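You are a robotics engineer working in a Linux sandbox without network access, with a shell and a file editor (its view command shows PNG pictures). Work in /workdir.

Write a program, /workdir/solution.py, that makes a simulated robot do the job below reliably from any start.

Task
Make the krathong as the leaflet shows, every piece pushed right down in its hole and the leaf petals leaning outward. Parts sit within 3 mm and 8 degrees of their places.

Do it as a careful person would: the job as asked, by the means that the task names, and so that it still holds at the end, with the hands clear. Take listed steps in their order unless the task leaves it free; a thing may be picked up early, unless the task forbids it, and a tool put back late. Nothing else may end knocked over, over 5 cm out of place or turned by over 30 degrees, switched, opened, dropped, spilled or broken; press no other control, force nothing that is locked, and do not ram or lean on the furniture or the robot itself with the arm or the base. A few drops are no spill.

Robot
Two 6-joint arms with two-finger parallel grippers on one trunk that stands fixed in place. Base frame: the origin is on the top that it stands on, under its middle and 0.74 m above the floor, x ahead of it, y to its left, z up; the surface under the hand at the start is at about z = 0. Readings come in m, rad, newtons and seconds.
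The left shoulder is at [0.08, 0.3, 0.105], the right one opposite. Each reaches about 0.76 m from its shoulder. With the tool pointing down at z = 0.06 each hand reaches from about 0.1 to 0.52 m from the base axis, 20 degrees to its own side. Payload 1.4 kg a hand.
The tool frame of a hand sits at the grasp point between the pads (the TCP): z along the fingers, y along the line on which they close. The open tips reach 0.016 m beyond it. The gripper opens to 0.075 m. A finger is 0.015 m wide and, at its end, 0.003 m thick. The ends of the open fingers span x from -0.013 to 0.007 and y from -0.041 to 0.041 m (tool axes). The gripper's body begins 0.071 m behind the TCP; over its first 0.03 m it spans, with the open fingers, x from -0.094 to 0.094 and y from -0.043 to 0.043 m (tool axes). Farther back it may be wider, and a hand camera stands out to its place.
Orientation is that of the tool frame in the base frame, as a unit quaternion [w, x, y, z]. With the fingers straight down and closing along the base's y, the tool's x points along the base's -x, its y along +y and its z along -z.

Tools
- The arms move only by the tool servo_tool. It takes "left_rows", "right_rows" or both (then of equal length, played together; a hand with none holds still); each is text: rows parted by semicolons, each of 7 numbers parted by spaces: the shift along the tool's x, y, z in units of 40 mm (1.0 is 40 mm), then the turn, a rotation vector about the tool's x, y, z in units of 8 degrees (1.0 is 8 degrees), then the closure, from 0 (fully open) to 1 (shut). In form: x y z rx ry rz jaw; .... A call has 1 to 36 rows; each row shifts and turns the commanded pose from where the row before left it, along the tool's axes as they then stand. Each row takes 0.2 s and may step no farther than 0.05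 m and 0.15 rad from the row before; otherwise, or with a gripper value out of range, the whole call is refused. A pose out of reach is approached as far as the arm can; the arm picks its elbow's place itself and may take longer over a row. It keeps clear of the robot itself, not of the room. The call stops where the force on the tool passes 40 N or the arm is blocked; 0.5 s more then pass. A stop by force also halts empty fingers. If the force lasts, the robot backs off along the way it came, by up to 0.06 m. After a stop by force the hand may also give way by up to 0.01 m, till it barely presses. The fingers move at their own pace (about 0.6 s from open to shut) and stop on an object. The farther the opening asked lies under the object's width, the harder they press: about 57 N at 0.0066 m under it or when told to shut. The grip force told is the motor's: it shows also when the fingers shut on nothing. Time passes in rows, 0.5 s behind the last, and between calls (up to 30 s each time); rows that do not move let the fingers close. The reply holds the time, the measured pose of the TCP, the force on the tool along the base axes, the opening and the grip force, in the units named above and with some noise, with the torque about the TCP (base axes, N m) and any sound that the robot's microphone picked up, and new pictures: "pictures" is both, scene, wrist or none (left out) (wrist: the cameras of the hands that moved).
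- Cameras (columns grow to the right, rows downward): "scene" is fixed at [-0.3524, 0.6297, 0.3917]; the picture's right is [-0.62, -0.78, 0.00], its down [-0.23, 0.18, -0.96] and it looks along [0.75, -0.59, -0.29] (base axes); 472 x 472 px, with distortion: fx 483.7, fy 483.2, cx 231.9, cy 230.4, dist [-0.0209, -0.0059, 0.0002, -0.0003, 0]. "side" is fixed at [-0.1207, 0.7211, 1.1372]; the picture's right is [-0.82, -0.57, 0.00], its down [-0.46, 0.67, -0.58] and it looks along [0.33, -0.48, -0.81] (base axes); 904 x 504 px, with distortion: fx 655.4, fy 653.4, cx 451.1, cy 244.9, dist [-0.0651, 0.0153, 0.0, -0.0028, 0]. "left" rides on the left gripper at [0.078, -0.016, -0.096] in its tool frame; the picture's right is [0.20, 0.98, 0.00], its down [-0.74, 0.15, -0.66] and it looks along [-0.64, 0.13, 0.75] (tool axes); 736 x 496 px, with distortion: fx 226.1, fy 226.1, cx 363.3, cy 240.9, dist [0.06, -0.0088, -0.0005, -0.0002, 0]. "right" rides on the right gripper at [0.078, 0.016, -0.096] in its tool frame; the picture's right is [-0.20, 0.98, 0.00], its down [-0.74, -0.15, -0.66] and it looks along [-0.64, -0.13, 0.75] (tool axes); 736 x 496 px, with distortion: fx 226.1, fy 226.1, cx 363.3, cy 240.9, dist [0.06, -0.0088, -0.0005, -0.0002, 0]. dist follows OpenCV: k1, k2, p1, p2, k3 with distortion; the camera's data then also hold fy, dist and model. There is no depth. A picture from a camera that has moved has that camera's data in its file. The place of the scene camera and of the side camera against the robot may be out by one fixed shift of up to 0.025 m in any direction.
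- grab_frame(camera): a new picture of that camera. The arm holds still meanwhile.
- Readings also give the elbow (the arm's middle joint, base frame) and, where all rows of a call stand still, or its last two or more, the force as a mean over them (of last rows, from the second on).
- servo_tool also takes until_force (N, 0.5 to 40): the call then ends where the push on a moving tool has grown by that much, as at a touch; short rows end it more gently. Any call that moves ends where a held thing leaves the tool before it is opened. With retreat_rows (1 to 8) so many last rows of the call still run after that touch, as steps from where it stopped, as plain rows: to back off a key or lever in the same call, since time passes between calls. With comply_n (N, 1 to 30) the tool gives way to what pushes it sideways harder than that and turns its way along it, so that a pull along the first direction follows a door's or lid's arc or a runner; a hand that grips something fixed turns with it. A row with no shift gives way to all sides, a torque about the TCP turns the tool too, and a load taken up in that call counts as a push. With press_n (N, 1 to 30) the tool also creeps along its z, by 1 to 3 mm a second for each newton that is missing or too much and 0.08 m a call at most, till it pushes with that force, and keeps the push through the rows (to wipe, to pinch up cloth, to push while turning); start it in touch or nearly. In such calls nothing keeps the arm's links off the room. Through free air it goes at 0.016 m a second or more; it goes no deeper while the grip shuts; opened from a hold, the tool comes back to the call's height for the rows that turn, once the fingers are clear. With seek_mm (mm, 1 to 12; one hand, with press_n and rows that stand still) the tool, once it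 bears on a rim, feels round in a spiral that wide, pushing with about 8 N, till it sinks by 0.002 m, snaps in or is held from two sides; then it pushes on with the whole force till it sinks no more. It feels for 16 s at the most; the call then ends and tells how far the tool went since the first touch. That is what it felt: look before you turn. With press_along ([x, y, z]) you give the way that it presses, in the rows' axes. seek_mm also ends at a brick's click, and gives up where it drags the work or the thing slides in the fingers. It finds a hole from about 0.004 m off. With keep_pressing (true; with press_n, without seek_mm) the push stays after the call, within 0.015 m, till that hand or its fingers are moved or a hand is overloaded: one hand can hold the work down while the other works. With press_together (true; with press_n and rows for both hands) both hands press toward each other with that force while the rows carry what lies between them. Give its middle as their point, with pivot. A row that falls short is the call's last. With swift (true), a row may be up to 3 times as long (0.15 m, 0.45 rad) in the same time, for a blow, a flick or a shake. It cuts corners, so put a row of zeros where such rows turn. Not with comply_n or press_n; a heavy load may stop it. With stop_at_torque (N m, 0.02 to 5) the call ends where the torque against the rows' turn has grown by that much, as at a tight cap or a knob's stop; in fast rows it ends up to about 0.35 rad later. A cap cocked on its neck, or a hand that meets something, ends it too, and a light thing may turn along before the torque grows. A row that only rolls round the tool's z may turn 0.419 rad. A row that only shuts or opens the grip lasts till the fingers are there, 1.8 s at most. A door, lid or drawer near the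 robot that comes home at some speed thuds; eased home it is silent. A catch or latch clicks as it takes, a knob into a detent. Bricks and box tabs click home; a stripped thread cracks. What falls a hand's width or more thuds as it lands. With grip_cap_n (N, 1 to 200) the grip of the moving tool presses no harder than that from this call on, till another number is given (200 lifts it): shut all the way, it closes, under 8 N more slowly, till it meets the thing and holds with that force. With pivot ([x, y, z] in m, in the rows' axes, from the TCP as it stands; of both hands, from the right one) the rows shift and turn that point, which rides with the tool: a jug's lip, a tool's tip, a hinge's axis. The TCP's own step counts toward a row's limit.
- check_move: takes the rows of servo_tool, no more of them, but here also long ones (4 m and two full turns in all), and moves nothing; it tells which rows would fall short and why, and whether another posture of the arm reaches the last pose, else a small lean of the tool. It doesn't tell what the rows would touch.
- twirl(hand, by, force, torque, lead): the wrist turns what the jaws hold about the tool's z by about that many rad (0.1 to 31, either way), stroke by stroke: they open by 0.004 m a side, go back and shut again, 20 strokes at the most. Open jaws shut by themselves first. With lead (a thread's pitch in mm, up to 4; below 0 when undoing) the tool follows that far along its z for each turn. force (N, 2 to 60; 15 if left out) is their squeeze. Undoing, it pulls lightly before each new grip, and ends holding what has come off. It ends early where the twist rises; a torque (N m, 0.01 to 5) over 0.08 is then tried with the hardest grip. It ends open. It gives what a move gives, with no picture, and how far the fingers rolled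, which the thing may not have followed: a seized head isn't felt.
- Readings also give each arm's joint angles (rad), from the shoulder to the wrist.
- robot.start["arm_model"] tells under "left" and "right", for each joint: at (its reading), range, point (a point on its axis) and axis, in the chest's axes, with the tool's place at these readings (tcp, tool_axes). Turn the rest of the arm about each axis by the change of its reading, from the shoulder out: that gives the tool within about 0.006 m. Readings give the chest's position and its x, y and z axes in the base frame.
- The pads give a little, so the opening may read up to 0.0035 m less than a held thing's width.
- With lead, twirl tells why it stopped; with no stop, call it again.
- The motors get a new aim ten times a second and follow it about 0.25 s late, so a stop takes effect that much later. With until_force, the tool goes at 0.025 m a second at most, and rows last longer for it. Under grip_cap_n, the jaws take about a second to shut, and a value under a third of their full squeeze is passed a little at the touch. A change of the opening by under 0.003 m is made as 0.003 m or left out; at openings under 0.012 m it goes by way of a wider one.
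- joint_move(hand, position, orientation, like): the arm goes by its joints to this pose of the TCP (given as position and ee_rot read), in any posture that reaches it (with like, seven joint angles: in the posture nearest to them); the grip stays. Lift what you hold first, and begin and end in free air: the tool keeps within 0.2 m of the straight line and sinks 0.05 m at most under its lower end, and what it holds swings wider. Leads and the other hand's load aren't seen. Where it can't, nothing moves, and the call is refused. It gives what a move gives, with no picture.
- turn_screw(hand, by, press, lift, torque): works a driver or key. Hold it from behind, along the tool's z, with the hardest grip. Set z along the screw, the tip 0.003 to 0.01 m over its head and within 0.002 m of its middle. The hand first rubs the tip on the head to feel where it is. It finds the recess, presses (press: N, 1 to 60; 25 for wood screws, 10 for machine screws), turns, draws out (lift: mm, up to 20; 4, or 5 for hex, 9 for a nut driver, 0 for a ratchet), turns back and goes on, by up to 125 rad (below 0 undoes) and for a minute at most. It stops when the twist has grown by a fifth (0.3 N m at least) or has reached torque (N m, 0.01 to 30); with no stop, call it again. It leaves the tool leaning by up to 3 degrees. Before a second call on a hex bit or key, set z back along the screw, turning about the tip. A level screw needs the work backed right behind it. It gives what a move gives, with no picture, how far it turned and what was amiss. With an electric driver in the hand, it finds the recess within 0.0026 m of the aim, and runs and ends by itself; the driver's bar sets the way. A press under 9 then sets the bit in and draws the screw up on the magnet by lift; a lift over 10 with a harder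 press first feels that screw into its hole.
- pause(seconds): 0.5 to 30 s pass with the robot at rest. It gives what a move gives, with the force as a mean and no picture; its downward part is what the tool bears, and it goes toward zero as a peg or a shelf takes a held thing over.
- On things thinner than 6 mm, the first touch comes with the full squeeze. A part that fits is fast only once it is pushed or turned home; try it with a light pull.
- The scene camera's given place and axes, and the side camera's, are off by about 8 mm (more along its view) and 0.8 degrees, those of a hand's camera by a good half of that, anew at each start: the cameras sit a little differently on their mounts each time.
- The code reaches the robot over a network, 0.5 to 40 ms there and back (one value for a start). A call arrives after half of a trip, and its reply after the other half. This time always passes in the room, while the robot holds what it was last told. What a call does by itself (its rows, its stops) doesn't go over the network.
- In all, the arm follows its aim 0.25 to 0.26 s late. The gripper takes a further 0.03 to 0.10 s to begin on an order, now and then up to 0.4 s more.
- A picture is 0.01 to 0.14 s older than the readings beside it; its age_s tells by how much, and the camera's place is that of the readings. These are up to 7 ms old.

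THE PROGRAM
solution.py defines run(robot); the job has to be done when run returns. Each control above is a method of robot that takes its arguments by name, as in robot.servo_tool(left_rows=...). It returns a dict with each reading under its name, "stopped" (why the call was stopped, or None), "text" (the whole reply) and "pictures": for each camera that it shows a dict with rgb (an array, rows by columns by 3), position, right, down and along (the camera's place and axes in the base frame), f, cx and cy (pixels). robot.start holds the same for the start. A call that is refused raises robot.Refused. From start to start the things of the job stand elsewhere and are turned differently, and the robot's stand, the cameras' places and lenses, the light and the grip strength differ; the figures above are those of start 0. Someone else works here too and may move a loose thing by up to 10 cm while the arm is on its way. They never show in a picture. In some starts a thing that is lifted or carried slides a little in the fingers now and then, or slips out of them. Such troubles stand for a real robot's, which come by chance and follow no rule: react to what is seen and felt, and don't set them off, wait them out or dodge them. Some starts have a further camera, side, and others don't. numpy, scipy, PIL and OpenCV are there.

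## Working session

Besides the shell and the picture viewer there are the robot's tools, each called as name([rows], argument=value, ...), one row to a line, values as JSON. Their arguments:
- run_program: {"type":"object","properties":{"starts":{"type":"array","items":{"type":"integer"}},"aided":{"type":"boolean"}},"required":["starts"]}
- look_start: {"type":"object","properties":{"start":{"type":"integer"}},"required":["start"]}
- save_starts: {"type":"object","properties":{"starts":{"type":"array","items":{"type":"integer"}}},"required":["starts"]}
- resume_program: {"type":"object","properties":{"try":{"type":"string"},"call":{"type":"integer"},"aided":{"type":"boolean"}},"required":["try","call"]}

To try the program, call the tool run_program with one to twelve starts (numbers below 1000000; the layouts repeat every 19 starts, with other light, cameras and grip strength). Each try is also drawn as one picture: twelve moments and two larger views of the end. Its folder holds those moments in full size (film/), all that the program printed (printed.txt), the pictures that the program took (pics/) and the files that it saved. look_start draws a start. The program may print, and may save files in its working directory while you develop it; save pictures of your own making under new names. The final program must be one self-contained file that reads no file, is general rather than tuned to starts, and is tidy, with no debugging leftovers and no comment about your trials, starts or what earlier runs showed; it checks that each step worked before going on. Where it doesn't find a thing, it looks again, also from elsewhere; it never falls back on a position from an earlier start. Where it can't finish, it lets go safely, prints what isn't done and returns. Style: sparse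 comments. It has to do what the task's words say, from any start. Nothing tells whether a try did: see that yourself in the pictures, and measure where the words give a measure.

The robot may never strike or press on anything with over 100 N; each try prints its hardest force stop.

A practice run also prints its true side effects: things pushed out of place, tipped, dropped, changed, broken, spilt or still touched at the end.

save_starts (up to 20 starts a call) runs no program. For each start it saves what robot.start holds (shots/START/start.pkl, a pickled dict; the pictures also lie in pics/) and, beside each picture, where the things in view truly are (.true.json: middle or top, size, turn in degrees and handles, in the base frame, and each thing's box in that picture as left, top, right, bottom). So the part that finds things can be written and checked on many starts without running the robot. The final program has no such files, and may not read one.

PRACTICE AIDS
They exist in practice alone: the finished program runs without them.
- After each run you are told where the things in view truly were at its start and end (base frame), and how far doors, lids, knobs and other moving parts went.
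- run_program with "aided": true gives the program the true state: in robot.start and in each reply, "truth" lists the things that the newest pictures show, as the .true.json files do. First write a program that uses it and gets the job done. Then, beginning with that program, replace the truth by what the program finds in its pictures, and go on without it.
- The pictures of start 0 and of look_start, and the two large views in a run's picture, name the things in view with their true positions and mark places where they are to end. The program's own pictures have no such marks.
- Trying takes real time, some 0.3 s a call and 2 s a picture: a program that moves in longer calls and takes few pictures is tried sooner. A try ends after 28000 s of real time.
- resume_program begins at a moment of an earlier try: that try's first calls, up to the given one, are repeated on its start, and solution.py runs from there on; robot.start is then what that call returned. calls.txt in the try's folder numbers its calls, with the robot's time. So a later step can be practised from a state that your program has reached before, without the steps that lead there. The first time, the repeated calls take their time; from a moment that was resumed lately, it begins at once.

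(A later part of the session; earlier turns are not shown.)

```bash
cd /workdir && cat prog/b_fit.py prog/e_see.py
```

```text
# ---------------------------------------------------------------- shapes

BEVELS = unit([v for v in itertools.product((-1, 0, 1), repeat=3) if any(v)])


class Solid:
    """A convex body."""

    def __init__(self, points, colour=None):
        hull = ConvexHull(points)
        eq = hull.equations
        self.colour, self.points = colour, hull.points[hull.vertices]
        self.planes = eq[np.unique(np.round(eq, 5), axis=0, return_index=True)[1]]
        self.bounds = np.vstack([self.planes, np.c_[BEVELS, -(self.points @ BEVELS.T).max(0)]])
        self.centre = (self.points.min(0) + self.points.max(0)) / 2
        self.radius = norm(self.points - self.centre).max()
        self.edges = [(*hull.points[np.delete(hull.simplices[i], k)], eq[i, :3], eq[j, :3])
                      for i, near in enumerate(hull.neighbors) for k, j in enumerate(near)
                      if i < j and eq[i, :3] @ eq[j, :3] < 0.9995]

    def distance(self, P):
        return (self.bounds[:, :3] @ P.T + self.bounds[:, 3:]).max(0)

    def crossed(self, eye, P, grow=0.0):
        """Whether the solid lies on the way from the eye to each point."""
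        d = P - eye
        t = np.clip(d @ (self.centre - eye) / (d * d).sum(1), 0, 1)
        hit = norm(eye + t[:, None] * d - self.centre) < self.radius + grow
        if hit.any():
            a = self.planes[:, :3] @ eye + self.planes[:, 3] - grow
            b = d[hit] @ self.planes[:, :3].T
            t = -a / np.where(np.abs(b) < 1e-12, 1e-12, b)
            hit[hit] = np.where(b < 0, t, 0).max(1).clip(0) < np.where(b >= 0, t, 1).min(1).clip(None, 1)
        return hit


def box(low, high):
    return np.array(list(itertools.product(*zip(low, high))), float)


def ring(radius, z=0.0, n=16):
    return radius * polar(2 * np.pi * np.arange(n) / n) + z * EZ


def lathe(profile, n=16):
    return np.vstack([ring(r, z, n) for r, z in profile])


class Shape:
    """Coloured solids, and marks: polygons on their faces, counter-clockwise about the face's normal."""

    def __init__(self, solids, marks=(), step=2.5 * MM):
        self.solids = solids
        self.points = np.vstack([solid.points for solid in solids])
        self.hull = Solid(box(self.points.min(0), self.points.max(0)))
        rows, colours, owner = [], [], []
        for solid in solids:
            for a, b, n1, n2 in solid.edges if solid.colour else ():
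                for p in along(a, b, min(step, solid.radius / 7)):
                    rows.append([p, unit(b - a), n1, n2, n1 + n2])
                    colours.append(solid.colour)
                    owner.append(-1)
        for k, (corners, normal, colour) in enumerate(marks):
            for a, b in zip(corners, np.roll(corners, -1, 0)):
                for p in along(a, b, step):
                    rows.append([p, unit(b - a), normal, -normal, np.cross(b - a, normal)])
                    colours.append(colour)
                    owner.append(k)
        self.rows, self.colours, self.owner = np.array(rows).reshape(-1, 5, 3), np.array(colours), np.array(owner)

    def distance(self, P):
        return np.min([solid.distance(P) for solid in self.solids], 0)

    def crossed(self, eye, P, grow=0.0):
        hit = self.hull.crossed(eye, P, grow)
        if hit.any():
            hit[hit] = np.any([solid.crossed(eye, P[hit], grow) for solid in self.solids], 0)
        return hit

    def outline(self, eye):
        """Points of the contour seen from the eye, with its direction, its outer side and its colour."""
        P, tangent, n1, n2, out = self.rows.transpose(1, 0, 2)
        ray = unit(eye - P)
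        f1, f2 = (ray * n1).sum(1), (ray * n2).sum(1)
        k = np.flatnonzero(np.where(self.owner < 0, f1 * f2 < 0, f1 > 0.3))
        side = unit(np.cross(tangent[k], ray[k]))
        side *= np.sign((side * out[k]).sum(1))[:, None]
        free = ~self.crossed(eye, P[k] + np.where(self.owner[k, None] >= 0, 3 * MM * ray[k], 0.3 * MM * side))
        for solid in self.solids:
            same = self.colours[k] == solid.colour
            if same.any():
                free[same] &= ~solid.crossed(eye, (P[k] + 0.8 * MM * side - 0.1 * ray[k])[same])
        k = k[free]
        return P[k], tangent[k], side[free], self.colours[k]


class Node:
    """A pose under estimation, with what is known of it beforehand. Without a spread it is fixed."""

    def __init__(self, T, spread=None, parent=None):
        self.parent, self.cover = parent, np.zeros((6, 6))
        self.reset(T, spread)

    def reset(self, T, spread=None):
        self.T, self.prior, self.info = T, T, None
        if spread is not None:
            sigma = np.concatenate([np.broadcast_to(s, 3) for s in spread])
            A = np.kron(np.eye(2), T[:3, :3])
            self.info = A.T @ np.diag(sigma ** -2.0) @ A

    def loosen(self, spread):
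        """Takes the last fit as what is known, less sure by the spread."""
        self.reset(self.T, spread)
        self.info = np.linalg.inv(np.linalg.inv(self.info) + self.cover)

    def line(self):
        return [self] + (self.parent.line() if self.parent else [])

    def world(self):
        return self.parent.world() @ self.T if self.parent else self.T


class Thing:
    """A shape at a place."""

    def __init__(self, shape, T=np.eye(4), spread=None, parent=None):
        self.shape, self.node = shape, Node(T, spread, parent)

    @property
    def T(self):
        return self.node.world()

    def distance(self, P):
        return self.shape.distance(apply(inv(self.T), P))

    def crossed(self, eye, P, grow=0.0):
        back = inv(self.T)
        return self.shape.crossed(apply(back, eye), apply(back, P), grow)


# ---------------------------------------------------------------- pictures, and fitting shapes to them

def camera_pose(picture):
    return pose(frame(picture['along'], picture['right']), picture['position'])


class Lens:
    def __init__(self, picture):
        self.f = np.array([picture['f'], picture.get('fy', picture['f'])], float)
        self.c = np.array([picture['cx'], picture['cy']]) - 0.5
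        self.dist = np.array(picture.get('dist', np.zeros(5)), float)
        self.K = np.array([[self.f[0], 0, self.c[0]], [0, self.f[1], self.c[1]], [0, 0, 1]])
        self.size = np.array(picture['rgb'].shape[1::-1])

    def project(self, P):
        z = np.maximum(P[..., 2], MM)
        x, y = P[..., 0] / z, P[..., 1] / z
        k1, k2, p1, p2, k3 = self.dist
        r2 = np.minimum(x * x + y * y, 4.5)
        k = 1 + r2 * (k1 + r2 * (k2 + r2 * k3))
        u = x * k + 2 * p1 * x * y + p2 * (r2 + 2 * x * x)
        v = y * k + 2 * p2 * x * y + p1 * (r2 + 2 * y * y)
        return np.stack([u, v], -1) * self.f + self.c

    def rays(self, uv):
        uv = np.asarray(uv, float)
        if not uv.size:
            return np.zeros((0, 3))
        stop = (cv2.TERM_CRITERIA_COUNT, 20, 0)
        xy = cv2.undistortPointsIter(uv.reshape(-1, 1, 2), self.K, self.dist, None, None, stop).reshape(uv.shape)
        return unit(np.concatenate([xy, np.ones_like(xy[..., :1])], -1))

    def covers(self, P, margin=3):
        uv = self.project(P)
        return (P[..., 2] > 0.02) & np.all((uv >= margin) & (uv <= self.size - 1 - margin), -1)


def sample(image, uv):
    flat = np.clip(uv, -99, 4000).astype(np.float32).reshape(-1, 2)
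    grid = np.zeros((len(flat) // 1000 * 1000 + 1000, 2), np.float32)
    grid[:len(flat)] = flat
    out = cv2.remap(image, grid.reshape(-1, 1000, 2), None, cv2.INTER_LINEAR)
    return out.reshape((-1,) + image.shape[2:])[:len(flat)].reshape(uv.shape[:-1] + image.shape[2:])


TINTS = ['plain', 'hidden', 'green', 'orange', 'purple', 'yellow', 'red', 'white']


class View:
    """A picture from a hand's camera, with the pose of that hand and what was in the way."""

    def __init__(self, arm, rgb, others=()):
        self.arm, self.rgb, self.others = arm, rgb, list(others)
        self.q, self.width = arm.q, arm.width
        self.renew()

    def renew(self, T=None, spread=(1.5 * MM, 0.25 * DEG)):
        self.node = Node(self.arm.tool(self.q) if T is None else T, spread)
        self.mount = self.arm.mount()
        self.blockers = [Thing(gripper(self.width), parent=self.node)] + self.others

    def camera(self):
        return self.node.world() @ self.mount

    def eye(self):
        return self.camera()[:3, 3]

    def pixel(self, P):
        return self.arm.lens.project(apply(inv(self.camera()), P))

    def colour(self, uv):
        return sample(self.rgb, uv) * self.arm.gains

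    def tints(self):
        """For each pixel, which of TINTS it shows."""
        red, green, blue = np.moveaxis(cv2.GaussianBlur(self.rgb * self.arm.gains, (0, 0), 0.7) + 4, -1, 0)
        u, v = np.log(green / red), np.log(blue / red)
        rows, columns = np.mgrid[2:len(red):4, 2:len(red[0]):4]
        rays = self.ray(np.c_[columns.ravel(), rows.ravel()])
        free = self.sees(self.eye() + rays * np.minimum(self.eye()[2] / np.maximum(-rays[:, 2:], 1e-3), 0.6), grow=3 * MM)
        hidden = cv2.resize(np.uint8(~free).reshape(rows.shape), red.shape[::-1], interpolation=cv2.INTER_NEAREST) > 0
        tests = [hidden, (u > 0.06) & (v < 0.05), (v < -1.15) & (u < 0.17 * v - 0.16), (u < -0.35) & (v > u + 0.25),
                 v < -1.2, (u < -0.45) & (v > u - 0.33), (v > -0.22) & (red > 70)]
        return np.uint8(np.select(tests, range(1, len(TINTS))))

    def unclaimed(self):
        return self.tints

    def claim(self, things):
        """Leaves only the tints that these things don't explain."""
        self.unclaimed = self.tints.copy()
        for thing in things:
            for solid in thing.shape.solids:
                local = apply(inv(self.camera()) @ thing.T, solid.points)
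                if self.arm.lens.covers(local, -40).all():
                    corners = cv2.convexHull(np.int32(np.rint(self.arm.lens.project(local))))
                    cv2.fillConvexPoly(self.unclaimed, corners, TINTS.index('hidden'))
                    cv2.polylines(self.unclaimed, [corners], True, TINTS.index('hidden'), 2)

    def tint_at(self, P):
        local = apply(np.float32(inv(self.camera())), np.float32(P))
        uv = np.rint(self.arm.lens.project(local)).astype(int)
        inside = (local[:, 2] > 0.02) & np.all((uv >= 0) & (uv < self.arm.lens.size), 1)
        return np.where(inside, self.unclaimed[uv[:, 1] * inside, uv[:, 0] * inside], TINTS.index('hidden'))

    def ray(self, uv):
        return self.arm.lens.rays(uv) @ self.camera()[:3, :3].T

    def sees(self, P, things=(), grow=MM):
        seen, eye = self.arm.lens.covers(apply(inv(self.camera()), P)), self.eye()
        for thing in itertools.chain(self.blockers, things):
            if seen.any():
                seen[seen] = ~thing.crossed(eye, P[seen], grow)
        return seen


# Mixes of red, green and blue that are higher inside a thing of this colour than around it,
# and the least step across its edge as a part of the brightness. A crease may step either way.
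CUES = {'dark': ((-0.5, -0.5, 0), 0.10), 'light': ((0.5, 0.6, -0.4), 0.08), 'green': ((-1, 1.08, -0.22), 0.06),
        'white': ((-0.3, 0, 1), 0.08), 'orange': ((0.35, 0, -1), 0.08), 'purple': ((0.2, -1, 0.6), 0.08),
        'yellow': ((0.35, 0.35, -1), 0.08), 'red': ((0.75, -1, 0.2), 0.05), 'tan': ((0.3, -0.4, -0.5), 0.06),
        'pale': ((-0.75, 1, 0), 0.05), 'crease': ((0.2, 0.6, 0.2), 0.05)}

# A blossom's outline is ragged, so its points count for little.
BLOSSOMS, BLOSSOM_TRUST = ('orange', 'purple'), 0.1


def find_edges(view, uv, normal, colours, reach):
    """The shift along each normal to the likeliest edge, and a weight for it."""
    s = np.arange(-reach - 2.5, reach + 2.75, 0.5)
    line = uv[:, None] + s[:, None] * normal[:, None]
    side = 0.6 * normal[:, None, ::-1] * [1, -1]
    profile = (view.colour(line + side) + view.colour(line - side)) / 2
    mix = np.array([CUES[c][0] for c in colours])
    least = np.array([CUES[c][1] for c in colours])
    level = ndimage.maximum_filter1d(profile[..., :2].mean(-1), 9, axis=1) + 12
    fall = -7 * ndimage.gaussian_filter1d(np.einsum('nsc,nc->ns', profile, mix), 1.3, axis=1, order=1)
    fall = np.where((colours == 'crease')[:, None], np.abs(fall), fall)
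    strength = fall / level / least[:, None]
    peak = (fall >= np.roll(fall, 1, 1)) & (fall >= np.roll(fall, -1, 1)) & (np.abs(s) <= reach + 0.5)
    merit = np.where(peak, np.sqrt(strength.clip(0)) * np.exp(-0.5 * (s / reach) ** 2), 0)
    i, k = np.arange(len(uv)), np.argmax(merit, 1).clip(1, len(s) - 2)
    a, b, c = fall[i, k - 1], fall[i, k], fall[i, k + 1]
    shift = s[k] + 0.25 * (a - c) / np.minimum(a - 2 * b + c, -1e-6)
    return shift.clip(-reach - 1, reach + 1), np.where(peak[i, k], (strength[i, k] - 0.8).clip(0, 1), 0)


def match(view, thing, others, reach):
    """Pairs the thing's contour with edges in the picture."""
    T = thing.T
    P, tangent, side, colours = thing.shape.outline(apply(inv(T), view.eye()))
    k = view.sees(apply(T, P), [other for other in others if other is not thing])
    if not k.any():
        return None
    P, tangent, side, colours = P[k], tangent[k], side[k], colours[k]
    uv = view.pixel(apply(T, P))
    normal = unit(view.pixel(apply(T, P + 1e-4 * tangent)) - uv)[:, ::-1] * [1, -1]
    normal *= np.sign(((view.pixel(apply(T, P + 1e-4 * side)) - uv) * normal).sum(1))[:, None]
    shift, weight = find_edges(view, uv, normal, colours, reach + ('orange' in colours))
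    return SimpleNamespace(view=view, thing=thing, P=P, normal=normal, goal=(uv * normal).sum(1) + shift,
                           weight=weight, miss=shift, colours=colours, rough=1 + (colours == 'orange'),
                           trust=np.where(np.isin(colours, BLOSSOMS), BLOSSOM_TRUST, 1))


def agreement(matches, thing, colours=None, view=None, within=1.2):
    """The part of a thing's contour that lies on an edge, and how many of its points were in sight."""
    hits = [(m.weight * (np.abs(m.miss) < within * m.rough))[np.isin(m.colours, colours or m.colours)]
            for m in matches if m.thing is thing and view in (None, m.view)]
    hits = np.concatenate(hits + [[]])
    return hits.sum() / max(len(hits), 1), len(hits)


def fit(views, things, others=(), reaches=(8, 5, 3, 2, 2), fixed=()):
    """Moves the free nodes till the things' contours lie on the pictures' edges."""
    nodes = {n: None for item in [*views, *things] for n in item.node.line() if n.info is not None and n not in fixed}
    slot = {n: slice(6 * k, 6 * k + 6) for k, n in enumerate(nodes)}
    for reach in reaches:
        matches = [m for m in (match(view, thing, others, reach) for view in views for thing in things) if m]
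        for scale in (0.8, 0.45, 0.3):
            H, g = np.zeros((6 * len(nodes),) * 2), np.zeros(6 * len(nodes))
            for m in matches:
                W = apply(m.thing.T, m.P)
                at = (m.view.pixel(W + 1e-5 * np.eye(4, 3)[:, None]) * m.normal).sum(-1)
                slope, m.miss = (at[:3] - at[3]).T / 1e-5, m.goal - at[3]
                J = np.zeros((len(W), len(g)))
                for sign, line in ((1, m.thing.node.line()), (-1, m.view.node.line())):
                    for n in line:
                        if n in slot:
                            T = n.world()
                            local = slope @ T[:3, :3]
                            J[:, slot[n]] += sign * np.hstack([local, np.cross(apply(inv(T), W), local)])
                w = m.trust * m.weight / (1 + (m.miss / (scale * reach * m.rough)) ** 2) ** 2 / (0.3 * reach * m.rough) ** 2
                H += J.T @ (J * w[:, None])
                g += J.T @ (w * m.miss)
            for n in nodes:
                H[slot[n], slot[n]] += n.info
                g[slot[n]] -= n.info @ untwist(inv(n.prior) @ n.T)
            step = np.linalg.solve(H, g)
            for n in nodes:
                n.T = n.T @ twist(step[slot[n]])
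    cover = np.linalg.inv(H)
    for n in nodes:
        n.cover = cover[slot[n], slot[n]]
    return matches



# ---------------------------------------------------------------- finding the base, and the arms' own errors

def level_grid(centre, half, step):
    ticks = np.arange(-half, half, step)
    return centre + ticks[:, None, None] * EX + ticks[:, None] * EY


def dark_spots(view, centre, half, step=0.6 * MM):
    """Places and areas of the dark spots that have a pale, even rim."""
    grid = level_grid(centre, half, step)
    grey = view.colour(view.pixel(grid))[..., :2].mean(-1)
    ground = cv2.morphologyEx(cv2.GaussianBlur(grey, (0, 0), 1.6), cv2.MORPH_CLOSE, np.ones((27, 27)))
    labels = ndimage.label(grey < 0.68 * ground)[0]
    spots = []
    for k, (rows, columns) in enumerate(ndimage.find_objects(labels), 1):
        around = np.s_[max(rows.start - 6, 0):rows.stop + 6, max(columns.start - 6, 0):columns.stop + 6]
        spot = np.uint8(labels[around] == k)
        area = spot.sum() * step ** 2
        if 4e-6 < area < 260e-6:
            rim = cv2.dilate(spot, np.ones((9, 9))) > cv2.dilate(spot, np.ones((5, 5)))
            rim = grey[around][rim]
            if len(rim) and np.percentile(rim, 5) > max(0.65 * np.median(rim), 25):
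                spots.append([*grid[around][spot > 0].mean(0), area])
    return np.array(spots).reshape(-1, 4)


def locate_base(view, guess, half):
    """The base's pose as this picture alone shows it, turned like the guess; None if it isn't in sight."""
    holes = np.array([T[:3, 3] for _, T in HOLES])
    areas = np.array([ConvexHull(MOUTHS[kind][:, :2]).volume for kind, _ in HOLES])
    spots = dark_spots(view, guess[:3, 3], half)
    turns = turn(EZ, heading(guess[:, 0]) + DEG * np.arange(-60, 60, 2))
    best = 6.0, None, None
    for centre in spots[spots[:, 3] > 50e-6, :3]:
        near = spots[norm(spots[:, :3] - centre) < 0.12]
        for scale in np.arange(0.8, 1.3, 0.03) if len(near) > 8 else ():
            miss = norm(centre + scale * (holes @ turns.swapaxes(1, 2))[:, :, None] - near[:, :3])
            miss += np.abs(np.log(near[:, 3] / scale ** 2 / areas[:, None])) > 0.9
            score = np.exp(-(miss.min(2) / (5 * MM)) ** 2).sum(1)
            k = np.argmax(score)
            if score[k] > best[0]:
                best = score[k], pose(turns[k], centre), (near[miss[k].argmin(1), :3], miss[k].min(1) < 8 * MM)
    if best[1] is None:
        return None
    T, (found, paired) = best[1:]
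    uv = view.pixel(found[paired])
    x = optimize.least_squares(lambda x: (view.pixel(apply(T @ twist(x), holes[paired])) - uv).ravel(), np.zeros(6),
                               loss='soft_l1', f_scale=0.5, x_scale=np.repeat([0.01, 0.05], 3)).x
    return T @ twist(x)


def locate_rack(views, side):
    """The rack on this side: the pale oblong of its board first, then its edges and holes."""
    step = 4 * MM
    grid = level_grid([0.33, 0.3 * SIDE[side], BOARD[2]], 0.38, step)
    P, votes, count = grid.reshape(-1, 3), 0, 0
    for view in views:
        red, green, blue = view.colour(view.pixel(P)).T + 1
        seen = view.sees(P) & (green < 1.04 * red) & (norm(P - view.eye()) < 0.55)
        votes, count = votes + seen * np.tanh((green / red - 0.82) / 0.04), count + seen
    pale = np.float32(votes / (count + 1)).reshape(grid.shape[:2])
    pale[grid[..., 1] * SIDE[side] < -0.02] = 0
    best = -np.inf, None
    for R in turn(EZ, DEG * np.arange(-20, 21, 2)):
        beyond = (np.abs(level_grid(0, 0.24, step) @ R)[..., :2] - BOARD[:2]).max(-1)
        score = cv2.filter2D(pale, -1, np.where(beyond < 0, 0.3 + (beyond > -0.02), -1.0 * (beyond < 0.02)))
        if score.max() > best[0]:
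            best = score.max(), pose(R, P[score.argmax()] * [1, 1, 0])
    rack = Holder(rack_shape(side), rack_holes(side), best[1], ((0.01, 0.01, 0.001), (0.001, 0.001, 0.05)))
    matches = fit(views, [rack], reaches=(7, 4, 3, 2), fixed=[view.node for view in views])
    return rack if agreement(matches, rack, within=2)[0] > 0.2 else None


def sighting(view, landmark, T, others=()):
    """The landmark's pose in the camera's frame, fitted from T on, with its covariance; None if it fits badly."""
    thing = Thing(landmark.shape, T, (8 * MM, 3 * DEG))
    share, count = agreement(fit([view], [thing], others, (5, 3, 2, 1.5), [view.node]), thing)
    if share < 0.55 or count < 50:
        return None
    return SimpleNamespace(view=view, landmark=landmark, T=inv(view.camera()) @ thing.T, cover=thing.node.cover)


def adjoint(T):
    R = T[:3, :3]
    return np.block([[R, np.cross(T[:3, 3], R.T).T], [np.zeros((3, 3)), R]])


def calibrate(arms, sightings):
    """Finds the arms' errors, and the places of the landmarks on the table, that explain the sightings."""
    landmarks = list({s.landmark: None for s in sightings})
    play = np.diag(np.repeat([0.6 * MM, 0.15 * DEG], 3) ** 2)
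    whiten = []
    for s in sightings:
        A = adjoint(inv(s.view.mount @ s.T))
        whiten.append(np.linalg.inv(np.linalg.cholesky(s.cover + A @ play @ A.T)))
    whiten, seen = np.array(whiten), np.array([s.T for s in sightings])
    q, which = np.array([s.view.q for s in sightings]), [landmarks.index(s.landmark) for s in sightings]
    starts = np.array([landmark.T for landmark in landmarks])
    n = len(arms) * len(ERROR_SPREAD)

    def unpack(x):
        moves = x[n:].reshape(-1, 3)
        return (x[:n].reshape(len(arms), -1) * ERROR_SPREAD,
                starts @ pose(turn(EZ, 0.1 * moves[:, 2]), 0.02 * moves * [1, 1, 0]))

    def misses(x):
        errors, places = unpack(x)
        cameras = np.zeros(seen.shape)
        for arm, error in zip(arms, errors):
            own = np.array([s.view.arm is arm for s in sightings])
            cameras[own] = arm.tool(q, error)[own] @ arm.mount(error)
        miss = (whiten @ untwist(inv(cameras @ seen) @ places[which])[..., None])[..., 0]
        return np.r_[(miss / (1 + (miss ** 2).sum(1, keepdims=True) / 20) ** 0.25).ravel(), x[:n], 0.2 * x[n:]]

    start = np.r_[np.ravel([arm.error / ERROR_SPREAD for arm in arms]), np.zeros(3 * len(landmarks))]
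    errors, places = unpack(optimize.least_squares(misses, start, max_nfev=12).x)
    for arm, error in zip(arms, errors):
        arm.error = error
    for landmark, T in zip(landmarks, places):
        landmark.node = Node(T)


def meet(eye_a, ray_a, eye_b, ray_b):
    """Where two rays pass nearest to each other, and by what angle they miss."""
    d, c = eye_b - eye_a, (ray_a * ray_b).sum(-1)
    u, v = (ray_a * d).sum(-1), (ray_b * d).sum(-1)
    s, t = (u - c * v) / (1 - c * c + 1e-9), (c * u - v) / (1 - c * c + 1e-9)
    a, b = eye_a + s[:, None] * ray_a, eye_b + t[:, None] * ray_b
    return (a + b) / 2, np.where((s > 0.05) & (t > 0.05) & (c < 0.99), norm(a - b) / np.abs(s + t), 1)


def feature_points(views):
    """Places of the details ahead that two pictures have in common."""
    sift, found, points = cv2.SIFT_create(2500, contrastThreshold=0.012), [], [np.zeros((0, 3))]
    for view in views:
        keys, codes = sift.detectAndCompute(cv2.cvtColor(view.rgb, cv2.COLOR_RGB2GRAY), None)
        rays = view.ray([key.pt for key in keys])
        k = view.sees(view.eye() + 0.3 * rays) & (rays[:, 0] > 0.1)
        if k.any():
            found.append((view.eye(), rays[k], unit(np.sqrt(codes[k])).astype(np.float32)))
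    for (eye_a, rays_a, codes_a), (eye_b, rays_b, codes_b) in itertools.combinations(found, 2):
        alike = codes_a @ codes_b.T
        a = np.flatnonzero(alike.argmax(0)[alike.argmax(1)] == np.arange(len(alike)))
        b = alike.argmax(1)[a]
        P, miss = meet(eye_a, rays_a[a], eye_b, rays_b[b])
        points.append(P[(miss < 0.004) & (alike[a, b] > 0.88)])
    return np.vstack(points)


def locate_leaflet(views):
    """The leaflet and the room behind it: a steep plane full of details that faces the robot."""
    P = feature_points(views)
    P = P[(np.abs(P - [0.6, 0, 0.2]) < [0.22, 0.6, 0.17]).all(1)]
    if len(P) < 60:
        return None
    a, b, c = P[RNG.integers(len(P), size=(3, 4000))]
    normals = unit(np.cross(b - a, c - a))
    normals *= -np.sign(normals[:, :1])
    counts = [(np.abs((P - p) @ n) < 5 * MM).sum() * (n[0] < -0.6 and 0 < n[2] < 0.7) for p, n in zip(a, normals)]
    k = np.argmax(counts)
    P = P[np.abs((P - a[k]) @ normals[k]) < 6 * MM]
    if counts[k] < 50:
        return None
    normal = np.linalg.svd(P - P.mean(0), full_matrices=False)[2][2]
    T = pose(frame(normal * -np.sign(normal[0]), EZ), P.mean(0))
    P = apply(inv(T), P)
    P = P[cKDTree(P).query(P, 8)[0][:, -1] < 0.04]
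    low, high = P[:, 1].min() - 0.03, P[:, 1].max() + 0.03
    ground = -T[2, 3] / T[2, 0]
    return Thing(Shape([Solid(box((ground, low, -0.2), (ground + 0.34, high, 3 * MM)))]), T)
```

```bash
cd /workdir && cat prog/f_find.py prog/g_scout.py
```

```text
# ---------------------------------------------------------------- finding the pieces

MAIN_TINT = {'petal': 'green', 'marigold': 'orange', 'amaranth': 'purple', 'candle': 'yellow', 'incense': 'red'}
FLOWERS, STICKS = ('marigold', 'amaranth'), ('candle', 'incense')
SURE = {'petal': 0.62, 'marigold': 0.55, 'amaranth': 0.55, 'candle': 0.55, 'incense': 0.42}


class Piece(Thing):
    def __init__(self, kind, T, spread=(6 * MM, 12 * DEG)):
        super().__init__(piece_shape(kind), T, spread)
        self.kind, self.quality, self.upright = kind, 1.0, False

    @property
    def centre(self):
        return apply(self.T, self.shape.hull.centre)

    @property
    def sure(self):
        return bool(self.quality > SURE[self.kind])

    def overlaps(self, other):
        inner = apply(self.T, probes(self.kind)[0])
        return isinstance(other, Piece) and (norm(self.centre - other.centre) < 9 * MM
                                             or (other.distance(inner) < 0).mean() > 0.4)


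def votes(views, P, tints, partly=0.0):
    """The share of the pictures in which each point shows each tint; another piece's tint counts partly."""
    table = np.array([[1.0 if name == tint else partly * (name in MAIN_TINT.values()) for tint in tints] for name in TINTS])
    total, count = np.zeros((len(P), len(tints))), np.full((len(P), 1), 0.4)
    for view in views:
        seen = view.tint_at(P)
        weight = ((seen != TINTS.index('hidden')) * np.minimum(0.3 / norm(P - view.eye()), 1) ** 3)[:, None]
        total += weight * table[seen]
        count += weight
    return total / count


def best_views(views, point, count, things=()):
    """The nearest pictures that show the point."""
    around = point + 0.015 * np.eye(4, 3)
    ranked = sorted((norm(view.eye() - point), k) for k, view in enumerate(views) if view.sees(around, things).sum() > 2)
    return [views[k] for n, (far, k) in enumerate(ranked[:count]) if n < 3 or far < 1.7 * ranked[0][0]]


@functools.lru_cache(None)
def probes(kind):
    """Points just inside a piece's parts, with their tints and weights."""
    points, tints, weights = [], [], []
    for solid in piece_shape(kind).solids:
        if solid.colour in TINTS:
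            inner = solid.points.mean(0) + (solid.points - solid.points.mean(0)) * (0.8 if solid.radius > 6 * MM else 0.3)
            if kind in STICKS:
                inner = along(solid.points[:, 2].min().clip(0) * EZ, solid.points[:, 2].max() * EZ, 2 * MM)
            chosen = [inner.mean(0)]
            for _ in range(int(solid.radius / (3 * MM))):
                chosen.append(inner[cdist(inner, chosen).min(1).argmax()])
            points += chosen
            tints += [solid.colour] * len(chosen)
            weights += [len(chosen) ** -0.6] * len(chosen)
    return np.array(points), tints, np.array(weights) / sum(weights)


def clearance(P, things):
    """How far points are from the table and the things."""
    return gaps(P, 0.0, things)


def ground_under(spot, things):
    column = spot * [1, 1, 0] + np.arange(100, -1, -1)[:, None] * 0.5 * MM * EZ
    return column[np.argmax(clearance(column, things) <= 0)]


def likely_poses(views, kind, spot, known, count=5):
    """Poses round the spot at which the piece rests on something, and its parts show their tints in the pictures."""
    points, tints, weights = probes(kind)
    names, main = sorted(set(tints)), points[np.array(tints) == MAIN_TINT[kind]].mean(0)
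    corners = piece_shape(kind).points[::1 if kind == 'petal' else 3]
    step, cells = 2.2 * MM, int((min(norm(corners - main).max(), 0.06) + 0.018) / (2.2 * MM))
    grid = spot + step * np.moveaxis(np.mgrid[-cells:cells + 1, -cells:cells + 1, -cells:cells + 1], 0, -1)
    free, field = clearance(grid, known), np.zeros(grid.shape[:3] + (len(names),), np.float32)
    field[free > -2 * MM] = votes(views, grid[free > -2 * MM], names, 0.5)
    field = ndimage.gaussian_filter(field, (0.6, 0.6, 0.6, 0))
    which = [names.index(tint) for tint in tints]

    def cell(T, P):
        return tuple(np.moveaxis(np.rint((apply(T, P) - spot) / step).astype(int).clip(-cells, cells) + cells, -1, 0))

    def merit(T):
        lowest = free[cell(T, corners)].min(-1)
        return field[(*cell(T, points), which)] @ weights - 25 * (np.abs(lowest) - 2.5 * MM).clip(0, 0.01)

    n = 24000 if kind == 'petal' else 6000
    R = (turn(EZ, RNG.uniform(-np.pi, np.pi, n)) @ turn(EX, RNG.normal(np.pi / 2, 0.6, n))
         @ turn(EZ, np.pi * RNG.integers(2, size=n) + RNG.normal(0, 0.6, n)))
    T = pose(R, RNG.normal(spot, 8 * MM, (n, 3)) - R @ main)
    if kind == 'petal':
        bud, odds = points[tints.index('white')], field[..., names.index('white')].ravel().astype(float) ** 8 + 1e-12
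        T[::2, :3, 3] = grid.reshape(-1, 3)[RNG.choice(len(odds), n // 2, p=odds / odds.sum())] - R[::2] @ bud
    T = T[norm(apply(T, main) - spot) < 0.03]
    for keep, scale in ((400, 1), (300, 0.7), (200, 0.5), (150, 0.4), (100, 0.3), (100, 0.2), (100, 0.15)):
        T = T[np.argsort(-merit(T))[:keep]]
        moves = RNG.normal(size=(len(T), 16, 6)) * np.repeat([3 * MM, 12 * DEG], 3) * scale
        moves[:, 0] = 0
        pivots = pose(p=points[RNG.integers(len(points), size=(len(T), 16))])
        T = T[:, None] @ pivots @ twist(moves) @ inv(pivots)
        T = T[np.arange(len(T)), merit(T).argmax(1)]
    chosen = []
    for each in T[np.argsort(-merit(T))]:
        if merit(each) > 0.35 and all(differ(kind, each, other) for other in chosen):
            chosen.append(each)
    return chosen[:count]


def differ(kind, A, B):
    far, wide = gap(A, B)
    return far > 8 * MM or (wide if kind == 'petal' else norm(A[:3, 2] - B[:3, 2])) > 0.45


def turned_over(T):
    """The pose of a petal that has the same outline but shows its other face."""
    return T @ pose(turn(unit([0, 0.24, 1]), np.pi))


def quality(matches, piece):
    """How well a piece's parts and marks lie on the edges: each colour counts by the root of its length."""
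    parts = np.array([agreement(matches, piece, [colour]) for colour in np.unique(piece.shape.colours)])
    return parts[:, 0] @ np.sqrt(parts[:, 1]) / (np.sqrt(parts[:, 1]).sum() + 1)


def evidence(matches, piece, doubt):
    """What speaks for a piece's pose; parts that it puts out of sight add nothing."""
    colours = np.unique(piece.shape.colours)
    parts = np.array([agreement(matches, piece, [colour]) for colour in colours])
    return (parts[:, 0] - 0.3 - doubt) @ (parts[:, 1] * np.where(np.isin(colours, BLOSSOMS), 0.3, 1))


def fitted(views, kind, T, others, upright=False):
    """A piece moved from T onto the pictures' edges. Its quality is less where it lacks its tint, floats or sinks."""
    piece = Piece(kind, T, ((4 * MM, 4 * MM, 0.5 * MM), (DEG, DEG, 4 * DEG)) if upright else (6 * MM, 12 * DEG))
    piece.quality = quality(fit(views, [piece], others, (5, 3, 2, 1.5), [view.node for view in views]), piece)
    piece.upright = upright
    if kind != 'incense':
        piece.quality -= max(0.4 - tint_share(views, piece), 0)
    if not upright:
        resting = piece.shape.solids[-1] if kind in FLOWERS else piece.shape
        sunk, floating = (clearance(apply(piece.T, part.points), others).min() for part in (piece.shape, resting))
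        piece.quality -= 0.05 + 30 * (max(-sunk - 3 * MM, 0) + max(floating - 3 * MM, 0))
    return piece


def tint_share(views, piece):
    points, tints, _ = probes(piece.kind)
    tint = MAIN_TINT[piece.kind]
    return votes(views, apply(piece.T, points[np.array(tints) == tint]), [tint]).mean()


def piece_in(views, kind, hole, known):
    """The piece that stands in a hole, if there seems to be one."""
    views = best_views(views, hole[:3, 3] + 0.025 * EZ, 9, known)
    poses = [hole, hole @ pose(turn(EZ, np.pi))][:1 + (kind == 'petal')]
    tries = [fitted(views, kind, T, known, True) for T in poses
             if len(views) > 1 and (kind == 'incense' or tint_share(views, Piece(kind, T)) > 0.4)]
    return max(tries, key=lambda piece: piece.quality, default=None)


def piece_at(views, kind, spot, known):
    """The piece that best explains what the pictures show at the spot."""
    views, tries = best_views(views, spot + 5 * MM * EZ, 9, [thing for thing in known if isinstance(thing, Holder)]), []
    if len(views) < 2:
        return None
    if kind in FLOWERS:
        ground = ground_under(spot, [thing for thing in known if isinstance(thing, Holder)])
        for R in (np.eye(3), turn(EX, np.pi)):
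            tries.append(fitted(views, kind, pose(R, ground - (piece_shape(kind).points @ R[2]).min() * EZ), known, True))
            if tries[-1].quality > SURE[kind] + 0.15:
                return tries[-1]
    for T in likely_poses(views, kind, spot, known):
        tries.append(fitted(views, kind, T, known))
        if kind == 'petal':
            tries.append(fitted(views, kind, turned_over(tries[-1].T), known))
        if max(piece.quality for piece in tries) > SURE[kind] + 0.1:
            break
    return max(tries, key=lambda piece: piece.quality, default=None)


def find_pieces(views, kind, count, P, known):
    """Up to so many pieces of a kind that lie among the points and are not known yet; the clearest are taken first."""
    found, tree = [], cKDTree(P)

    def claim():
        for view in views:
            view.claim([thing for thing in known + found if isinstance(thing, Piece)])

    def take(piece, least):
        if piece and piece.quality > least and not any(piece.overlaps(other) for other in known + found):
            found.append(piece)
            claim()

    claim()
    for rack in known:
        for name, T in rack.holes if isinstance(rack, Holder) else ():
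            if name == kind and len(found) < count and tree.query((rack.T @ T)[:3, 3])[0] < 0.01:
                take(piece_in(views, kind, rack.T @ T, known + found), SURE[kind])
    if len(found) < count:
        P = P[votes(views, P, [MAIN_TINT[kind]])[:, 0] > 0.25]
        around = cKDTree(P).query_ball_point(P, 13 * MM)
    for least in (SURE[kind], 0.3):
        untried = np.ones(len(P), bool)
        for _ in range(2 * (count - len(found)) + 2):
            if len(found) == count:
                break
            share = votes(views, P, [MAIN_TINT[kind]])[:, 0] * untried
            if not (share > 0.3).any():
                break
            spot = P[np.argmax([(share[near] ** 4).sum() for near in around] * (share > 0.3))]
            piece = piece_at(views, kind, spot, known + found)
            take(piece, least)
            untried &= norm(P - spot) > 20 * MM
    return found


# ---------------------------------------------------------------- the map of the table

COUNTS = Counter(kind for kind, _ in HOLES)
HOLDER_PLAY = (2 * MM, 2 * MM, 0.3 * MM), (0.05 * DEG, 0.05 * DEG, 0.5 * DEG)


def post(y):
    return block((-0.5, y, 0), (0.9, 0.95, 1))


def lattice(low, high, step):
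    return np.stack(np.meshgrid(*map(np.arange, low, high, np.broadcast_to(step, 3)), indexing='ij'), -1).reshape(-1, 3)


class Scout(Rig):
    """Looks the table over, and keeps a map of what is on it."""

    def __init__(self, robot):
        super().__init__(robot)
        self.base, self.racks, self.loose, self.seated = None, [], [], {}
        self.views, self.sightings = [], []
        # Where things may be before the cameras have shown them.
        self.backdrop = [post(0.47), block((0.47, -0.8, 0), (0.9, 0.7, 0.33))]
        self.unseen = [block((0.12, -0.8, 0), (0.7, 0.7, 0.15))]

    def holders(self):
        return [self.base] * bool(self.base) + self.racks

    def things(self, but=None):
        return [thing for thing in self.holders() + list(self.seated.values()) + self.loose if thing is not but]

    def obstacles(self, but=None):
        return STAND + self.backdrop + self.unseen + self.things(but)

    def carried(self):
        return [Thing(arm.held.shape, arm.tool() @ arm.held.node.T) for arm in self.arms if arm.held]

    def park(self):
        for arm in self.arms:
            self.travel(arm, PARK, make_way=True)

    def rise(self):
        for arm in self.arms:
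            self.play(arm, arm.q - np.outer(np.linspace(0.05, 0.45, 6), np.eye(6)[1]))
        self.park()

    def recalibrate(self):
        calibrate(self.arms, self.sightings)
        for view in self.views:
            view.renew()

    def balance(self, view, T):
        """Sets the camera's gains so that the base's top has its known colour."""
        P = apply(T, np.vstack([ring(r * MM, n=30) for r in range(12, 72, 5)]))
        view.arm.gains *= np.float32(BASE_COLOUR / np.median(view.colour(view.pixel(P[view.sees(P)])), 0))

    def study_base(self, arm, count=6):
        """Looks at the base from postures as unlike as can be, and learns the arm's errors from that."""
        postures = []
        for attempt in range(count + 12):
            guess = self.base.T if self.base else pose(p=(0.3, -0.02, BASE_TOP))
            q = self.viewpoints(arm, guess[:3, 3], (0.22, 0.32) if postures else (0.3, 0.35),
                                (45 if postures else 62, 90))
            top = apply(guess, np.vstack([ring(0.09 if postures else 0.17), ring(0.05, n=10), ring(0.015, n=10)]))
            worth = self.in_sight(arm, q, top).mean(1) ** 4 * RNG.uniform(0.8, 1, len(q))
            if postures:
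                worth *= cdist(q, postures, w=[2, 2, 2, 1, 1, 0.4]).min(1)
            try:
                self.travel(arm, q[np.argmax(worth)])
            except Setback:
                continue
            view = self.look(arm)
            self.views.append(view)
            T = locate_base(view, guess, 0.15 if postures else 0.27)
            if T is None:
                continue
            base = self.base or Holder(base_shape(), HOLES, pose(turn(EZ, heading(T[:, 0])), [*T[:2, 3], BASE_TOP]))
            seen = sighting(view, base, T)
            if seen:
                if not postures:
                    self.balance(view, T)
                self.base = base
                postures.append(arm.q)
                self.sightings.append(seen)
                self.recalibrate()
            if len(postures) == count:
                return
        if len(postures) < 3:
            raise Setback('the base was not found')

    def survey(self, arm, points, count, distance, earlier=(), hiding=()):
        """Pictures that, with the earlier ones, show the points from several sides."""
        def sharpness(rays):
            return np.minimum(distance[0] * 1.2 / norm(rays), 1) ** 1.5

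        views = []
        for _ in range(count + 3):
            q = self.viewpoints(arm, points, distance, (35, 90)) if len(views) < count else []
            if not len(q):
                break
            eyes = (arm.tool(q) @ arm.mount())[:, :3, 3]
            rays = points - eyes[:, None]
            worth = self.in_sight(arm, q, points) * sharpness(rays)
            for thing in hiding:
                worth *= [~thing.crossed(eye, points) for eye in eyes]
            for view in [*earlier, *views]:
                old = points - view.eye()
                alike = np.exp(-(norm(unit(rays) - unit(old)) / 0.4) ** 2)
                worth *= 1 - view.sees(points) * sharpness(old) * (0.4 + 0.55 * alike)
            try:
                self.travel(arm, q[np.argmax(worth.sum(1))])
            except Setback:
                continue
            views.append(self.look(arm, self.carried()))
        return views

    def field(self, step, heights=(0.02, 0.021)):
        """Points over the table where pieces may be."""
        P = lattice((0.08, -0.72, heights[0]), (0.58, 0.66, heights[1]), step)
        for thing in self.backdrop[:3] if self.racks else ():
            P = P[thing.distance(P * [1, 1, 0] + 5 * MM * EZ) > 0]
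        return P[np.min([norm(P - foot(hand)) for hand in SIDE], 0) < 0.57]

    def sweep(self, arm, count, earlier=()):
        P = self.field(0.04)
        P = P[(P[:, 1] * SIDE[arm.hand] > -0.04) & (np.abs(norm(P - foot(arm.hand)) - 0.32) < 0.23)]
        views = self.survey(arm, P, count, (0.24, 0.34), earlier)
        self.travel(arm, PARK, make_way=True)
        return views

    def find_racks(self, views):
        racks = [locate_rack([view for view in views if view.arm is arm], arm.hand) for arm in self.arms]
        if None in racks:
            return False
        self.racks = racks
        edge = apply(racks[0].T, racks[0].shape.points)[:, 1].max()
        basket = block((BOARD[0] + 8 * MM, -0.25, 0), (0.45, BOARD[1], 0.15), racks[1].T)
        far = min(rack.T[0, 3] for rack in racks) + BOARD[0]
        self.backdrop = [post(edge + 0.12), basket, locate_leaflet(views) or block((far, -0.3, 0), (0.9, 0.4, 0.33))]
        return True

    def pin(self, holders, play):
        """Sets what is known before a fit: holders are about where they were, and seated pieces in their holes."""
        for holder in holders:
            holder.node.reset(holder.T, play)
        for k, piece in self.seated.items():
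            last = piece.node.T
            piece.node.reset(HOLES[k][1], (0.5 * MM, 2 * DEG))
            piece.node.T = last
        return [*holders, *(self.seated.values() if self.base in holders else ())]

    def align(self, views, reaches=(5, 3, 2, 1.5)):
        """Fits the pictures' poses and the holders' to each other."""
        return fit(views, self.pin(self.holders(), HOLDER_PLAY), self.things(), reaches)

    def gone(self, matches, holder):
        """Whether the pictures show that the base or a rack is not where the map has it."""
        parts = [agreement(matches, holder, ['dark', 'light'])]
        parts += [agreement(matches, piece, ['green', 'yellow']) for piece in self.seated.values() if holder is self.base]
        shares, counts = np.transpose(parts)
        return counts.sum() > 40 and shares @ counts < (0.2 + 0.1 * (np.arange(len(counts)) > 0)) @ counts

    def trace_base(self, views):
        """Finds the base anew, by its free holes and the tints of the pieces in it."""
        step, centre, yaw = 2 * MM, self.base.T[:3, 3], heading(self.base.T[:, 0])
        grid = level_grid(centre, 0.22, step)
        spots = np.vstack([dark_spots(view, centre, 0.22)[:, :3] for view in views] + [-EZ])
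        free = np.exp(-(cKDTree(spots).query(grid)[0] / (4 * MM)) ** 2)
        tints = votes(views, grid.reshape(-1, 3) + 14 * MM * EZ, list(MAIN_TINT.values())).T.reshape((-1,) + free.shape)
        filled = dict(zip(MAIN_TINT, ndimage.gaussian_filter(tints, (0, 3, 3))))
        best = -np.inf, None
        for bend in DEG * np.arange(-180, 180, 2):
            R = turn(EZ, yaw + bend)
            score = sum(np.roll(filled[kind] if k in self.seated else free, -np.int32(np.rint(R @ T[:3, 3] / step))[:2], (0, 1))
                        for k, (kind, T) in enumerate(HOLES)) - 0.15 * abs(bend)
            if score.max() > best[0]:
                best = score.max(), pose(R, grid.reshape(-1, 3)[score.argmax()] * [1, 1, 0] + BASE_TOP * EZ)
        self.base.node.reset(best[1])

    def missing(self, kind):
        known = list(self.seated.values()) + [arm.held for arm in self.arms if arm.held] + self.loose
        return COUNTS[kind] - sum(piece.kind == kind and piece.sure for piece in known)

    def update(self, views, P):
        """Fits the map's pieces among the points to the pictures, and looks there for those that are missing."""
        tree = cKDTree(P)
        for piece in sorted(self.loose, key=lambda piece: -piece.quality):
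            showing = best_views(views, piece.centre, 9, self.holders())
            if len(showing) > 1 and tree.query(piece.centre)[0] < 0.015:
                self.loose.remove(piece)
                piece = fitted(showing, piece.kind, piece.T, self.things(), piece.upright)
                self.loose += [piece] * piece.sure
        for kind in COUNTS:
            if self.missing(kind):
                self.loose += find_pieces(views, kind, self.missing(kind), P, self.things())
                doubtful = sorted((piece for piece in self.loose if piece.kind == kind and not piece.sure),
                                  key=lambda piece: -piece.quality)
                self.loose = [piece for piece in self.loose if piece not in doubtful[self.missing(kind):]]

    def look_closer(self, spot, radius=0.06, count=4):
        """Takes new pictures of a place from near by, and maps it anew."""
        points = spot + ring(0.5 * radius, 0.01, 6)
        views = []
        for arm in sorted(self.arms, key=lambda arm: norm(foot(arm.hand) - spot)):
            if len(views) < 3:
                views += self.survey(arm, points, count, (0.1 + radius, 0.18 + radius), views, self.holders())
        if len(views) > 1:
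            self.align(views)
            P = self.field((4 * MM, 4 * MM, 6 * MM), (4 * MM, 0.08))
            self.update(views, P[norm((P - spot)[:, :2]) < radius])

    def search(self, views):
        self.align(views, (8, 4, 2, 1.5))
        self.update(views, self.field((5 * MM, 5 * MM, 6 * MM), (4 * MM, 0.07)))
        self.unseen = []
        for piece in list(self.loose):
            if piece in self.loose and not piece.sure:
                self.look_closer(piece.centre)

    def look_around(self):
        self.rise()
        for arm in self.arms:
            self.study_base(arm)
            self.views += self.sweep(arm, 5)
        for _ in range(3):
            found = self.find_racks(self.views)
            for arm in self.arms:
                self.views += self.sweep(arm, 4, self.views)
            if found:
                break
        else:
            raise Setback('the racks were not found')
        for _ in range(2):
            seen = (sighting(view, holder, holder.T) for view in self.views for holder in self.holders())
            self.sightings = [each for each in seen if each]
            self.recalibrate()
        self.find_racks(self.views)
        self.search(self.views)
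```

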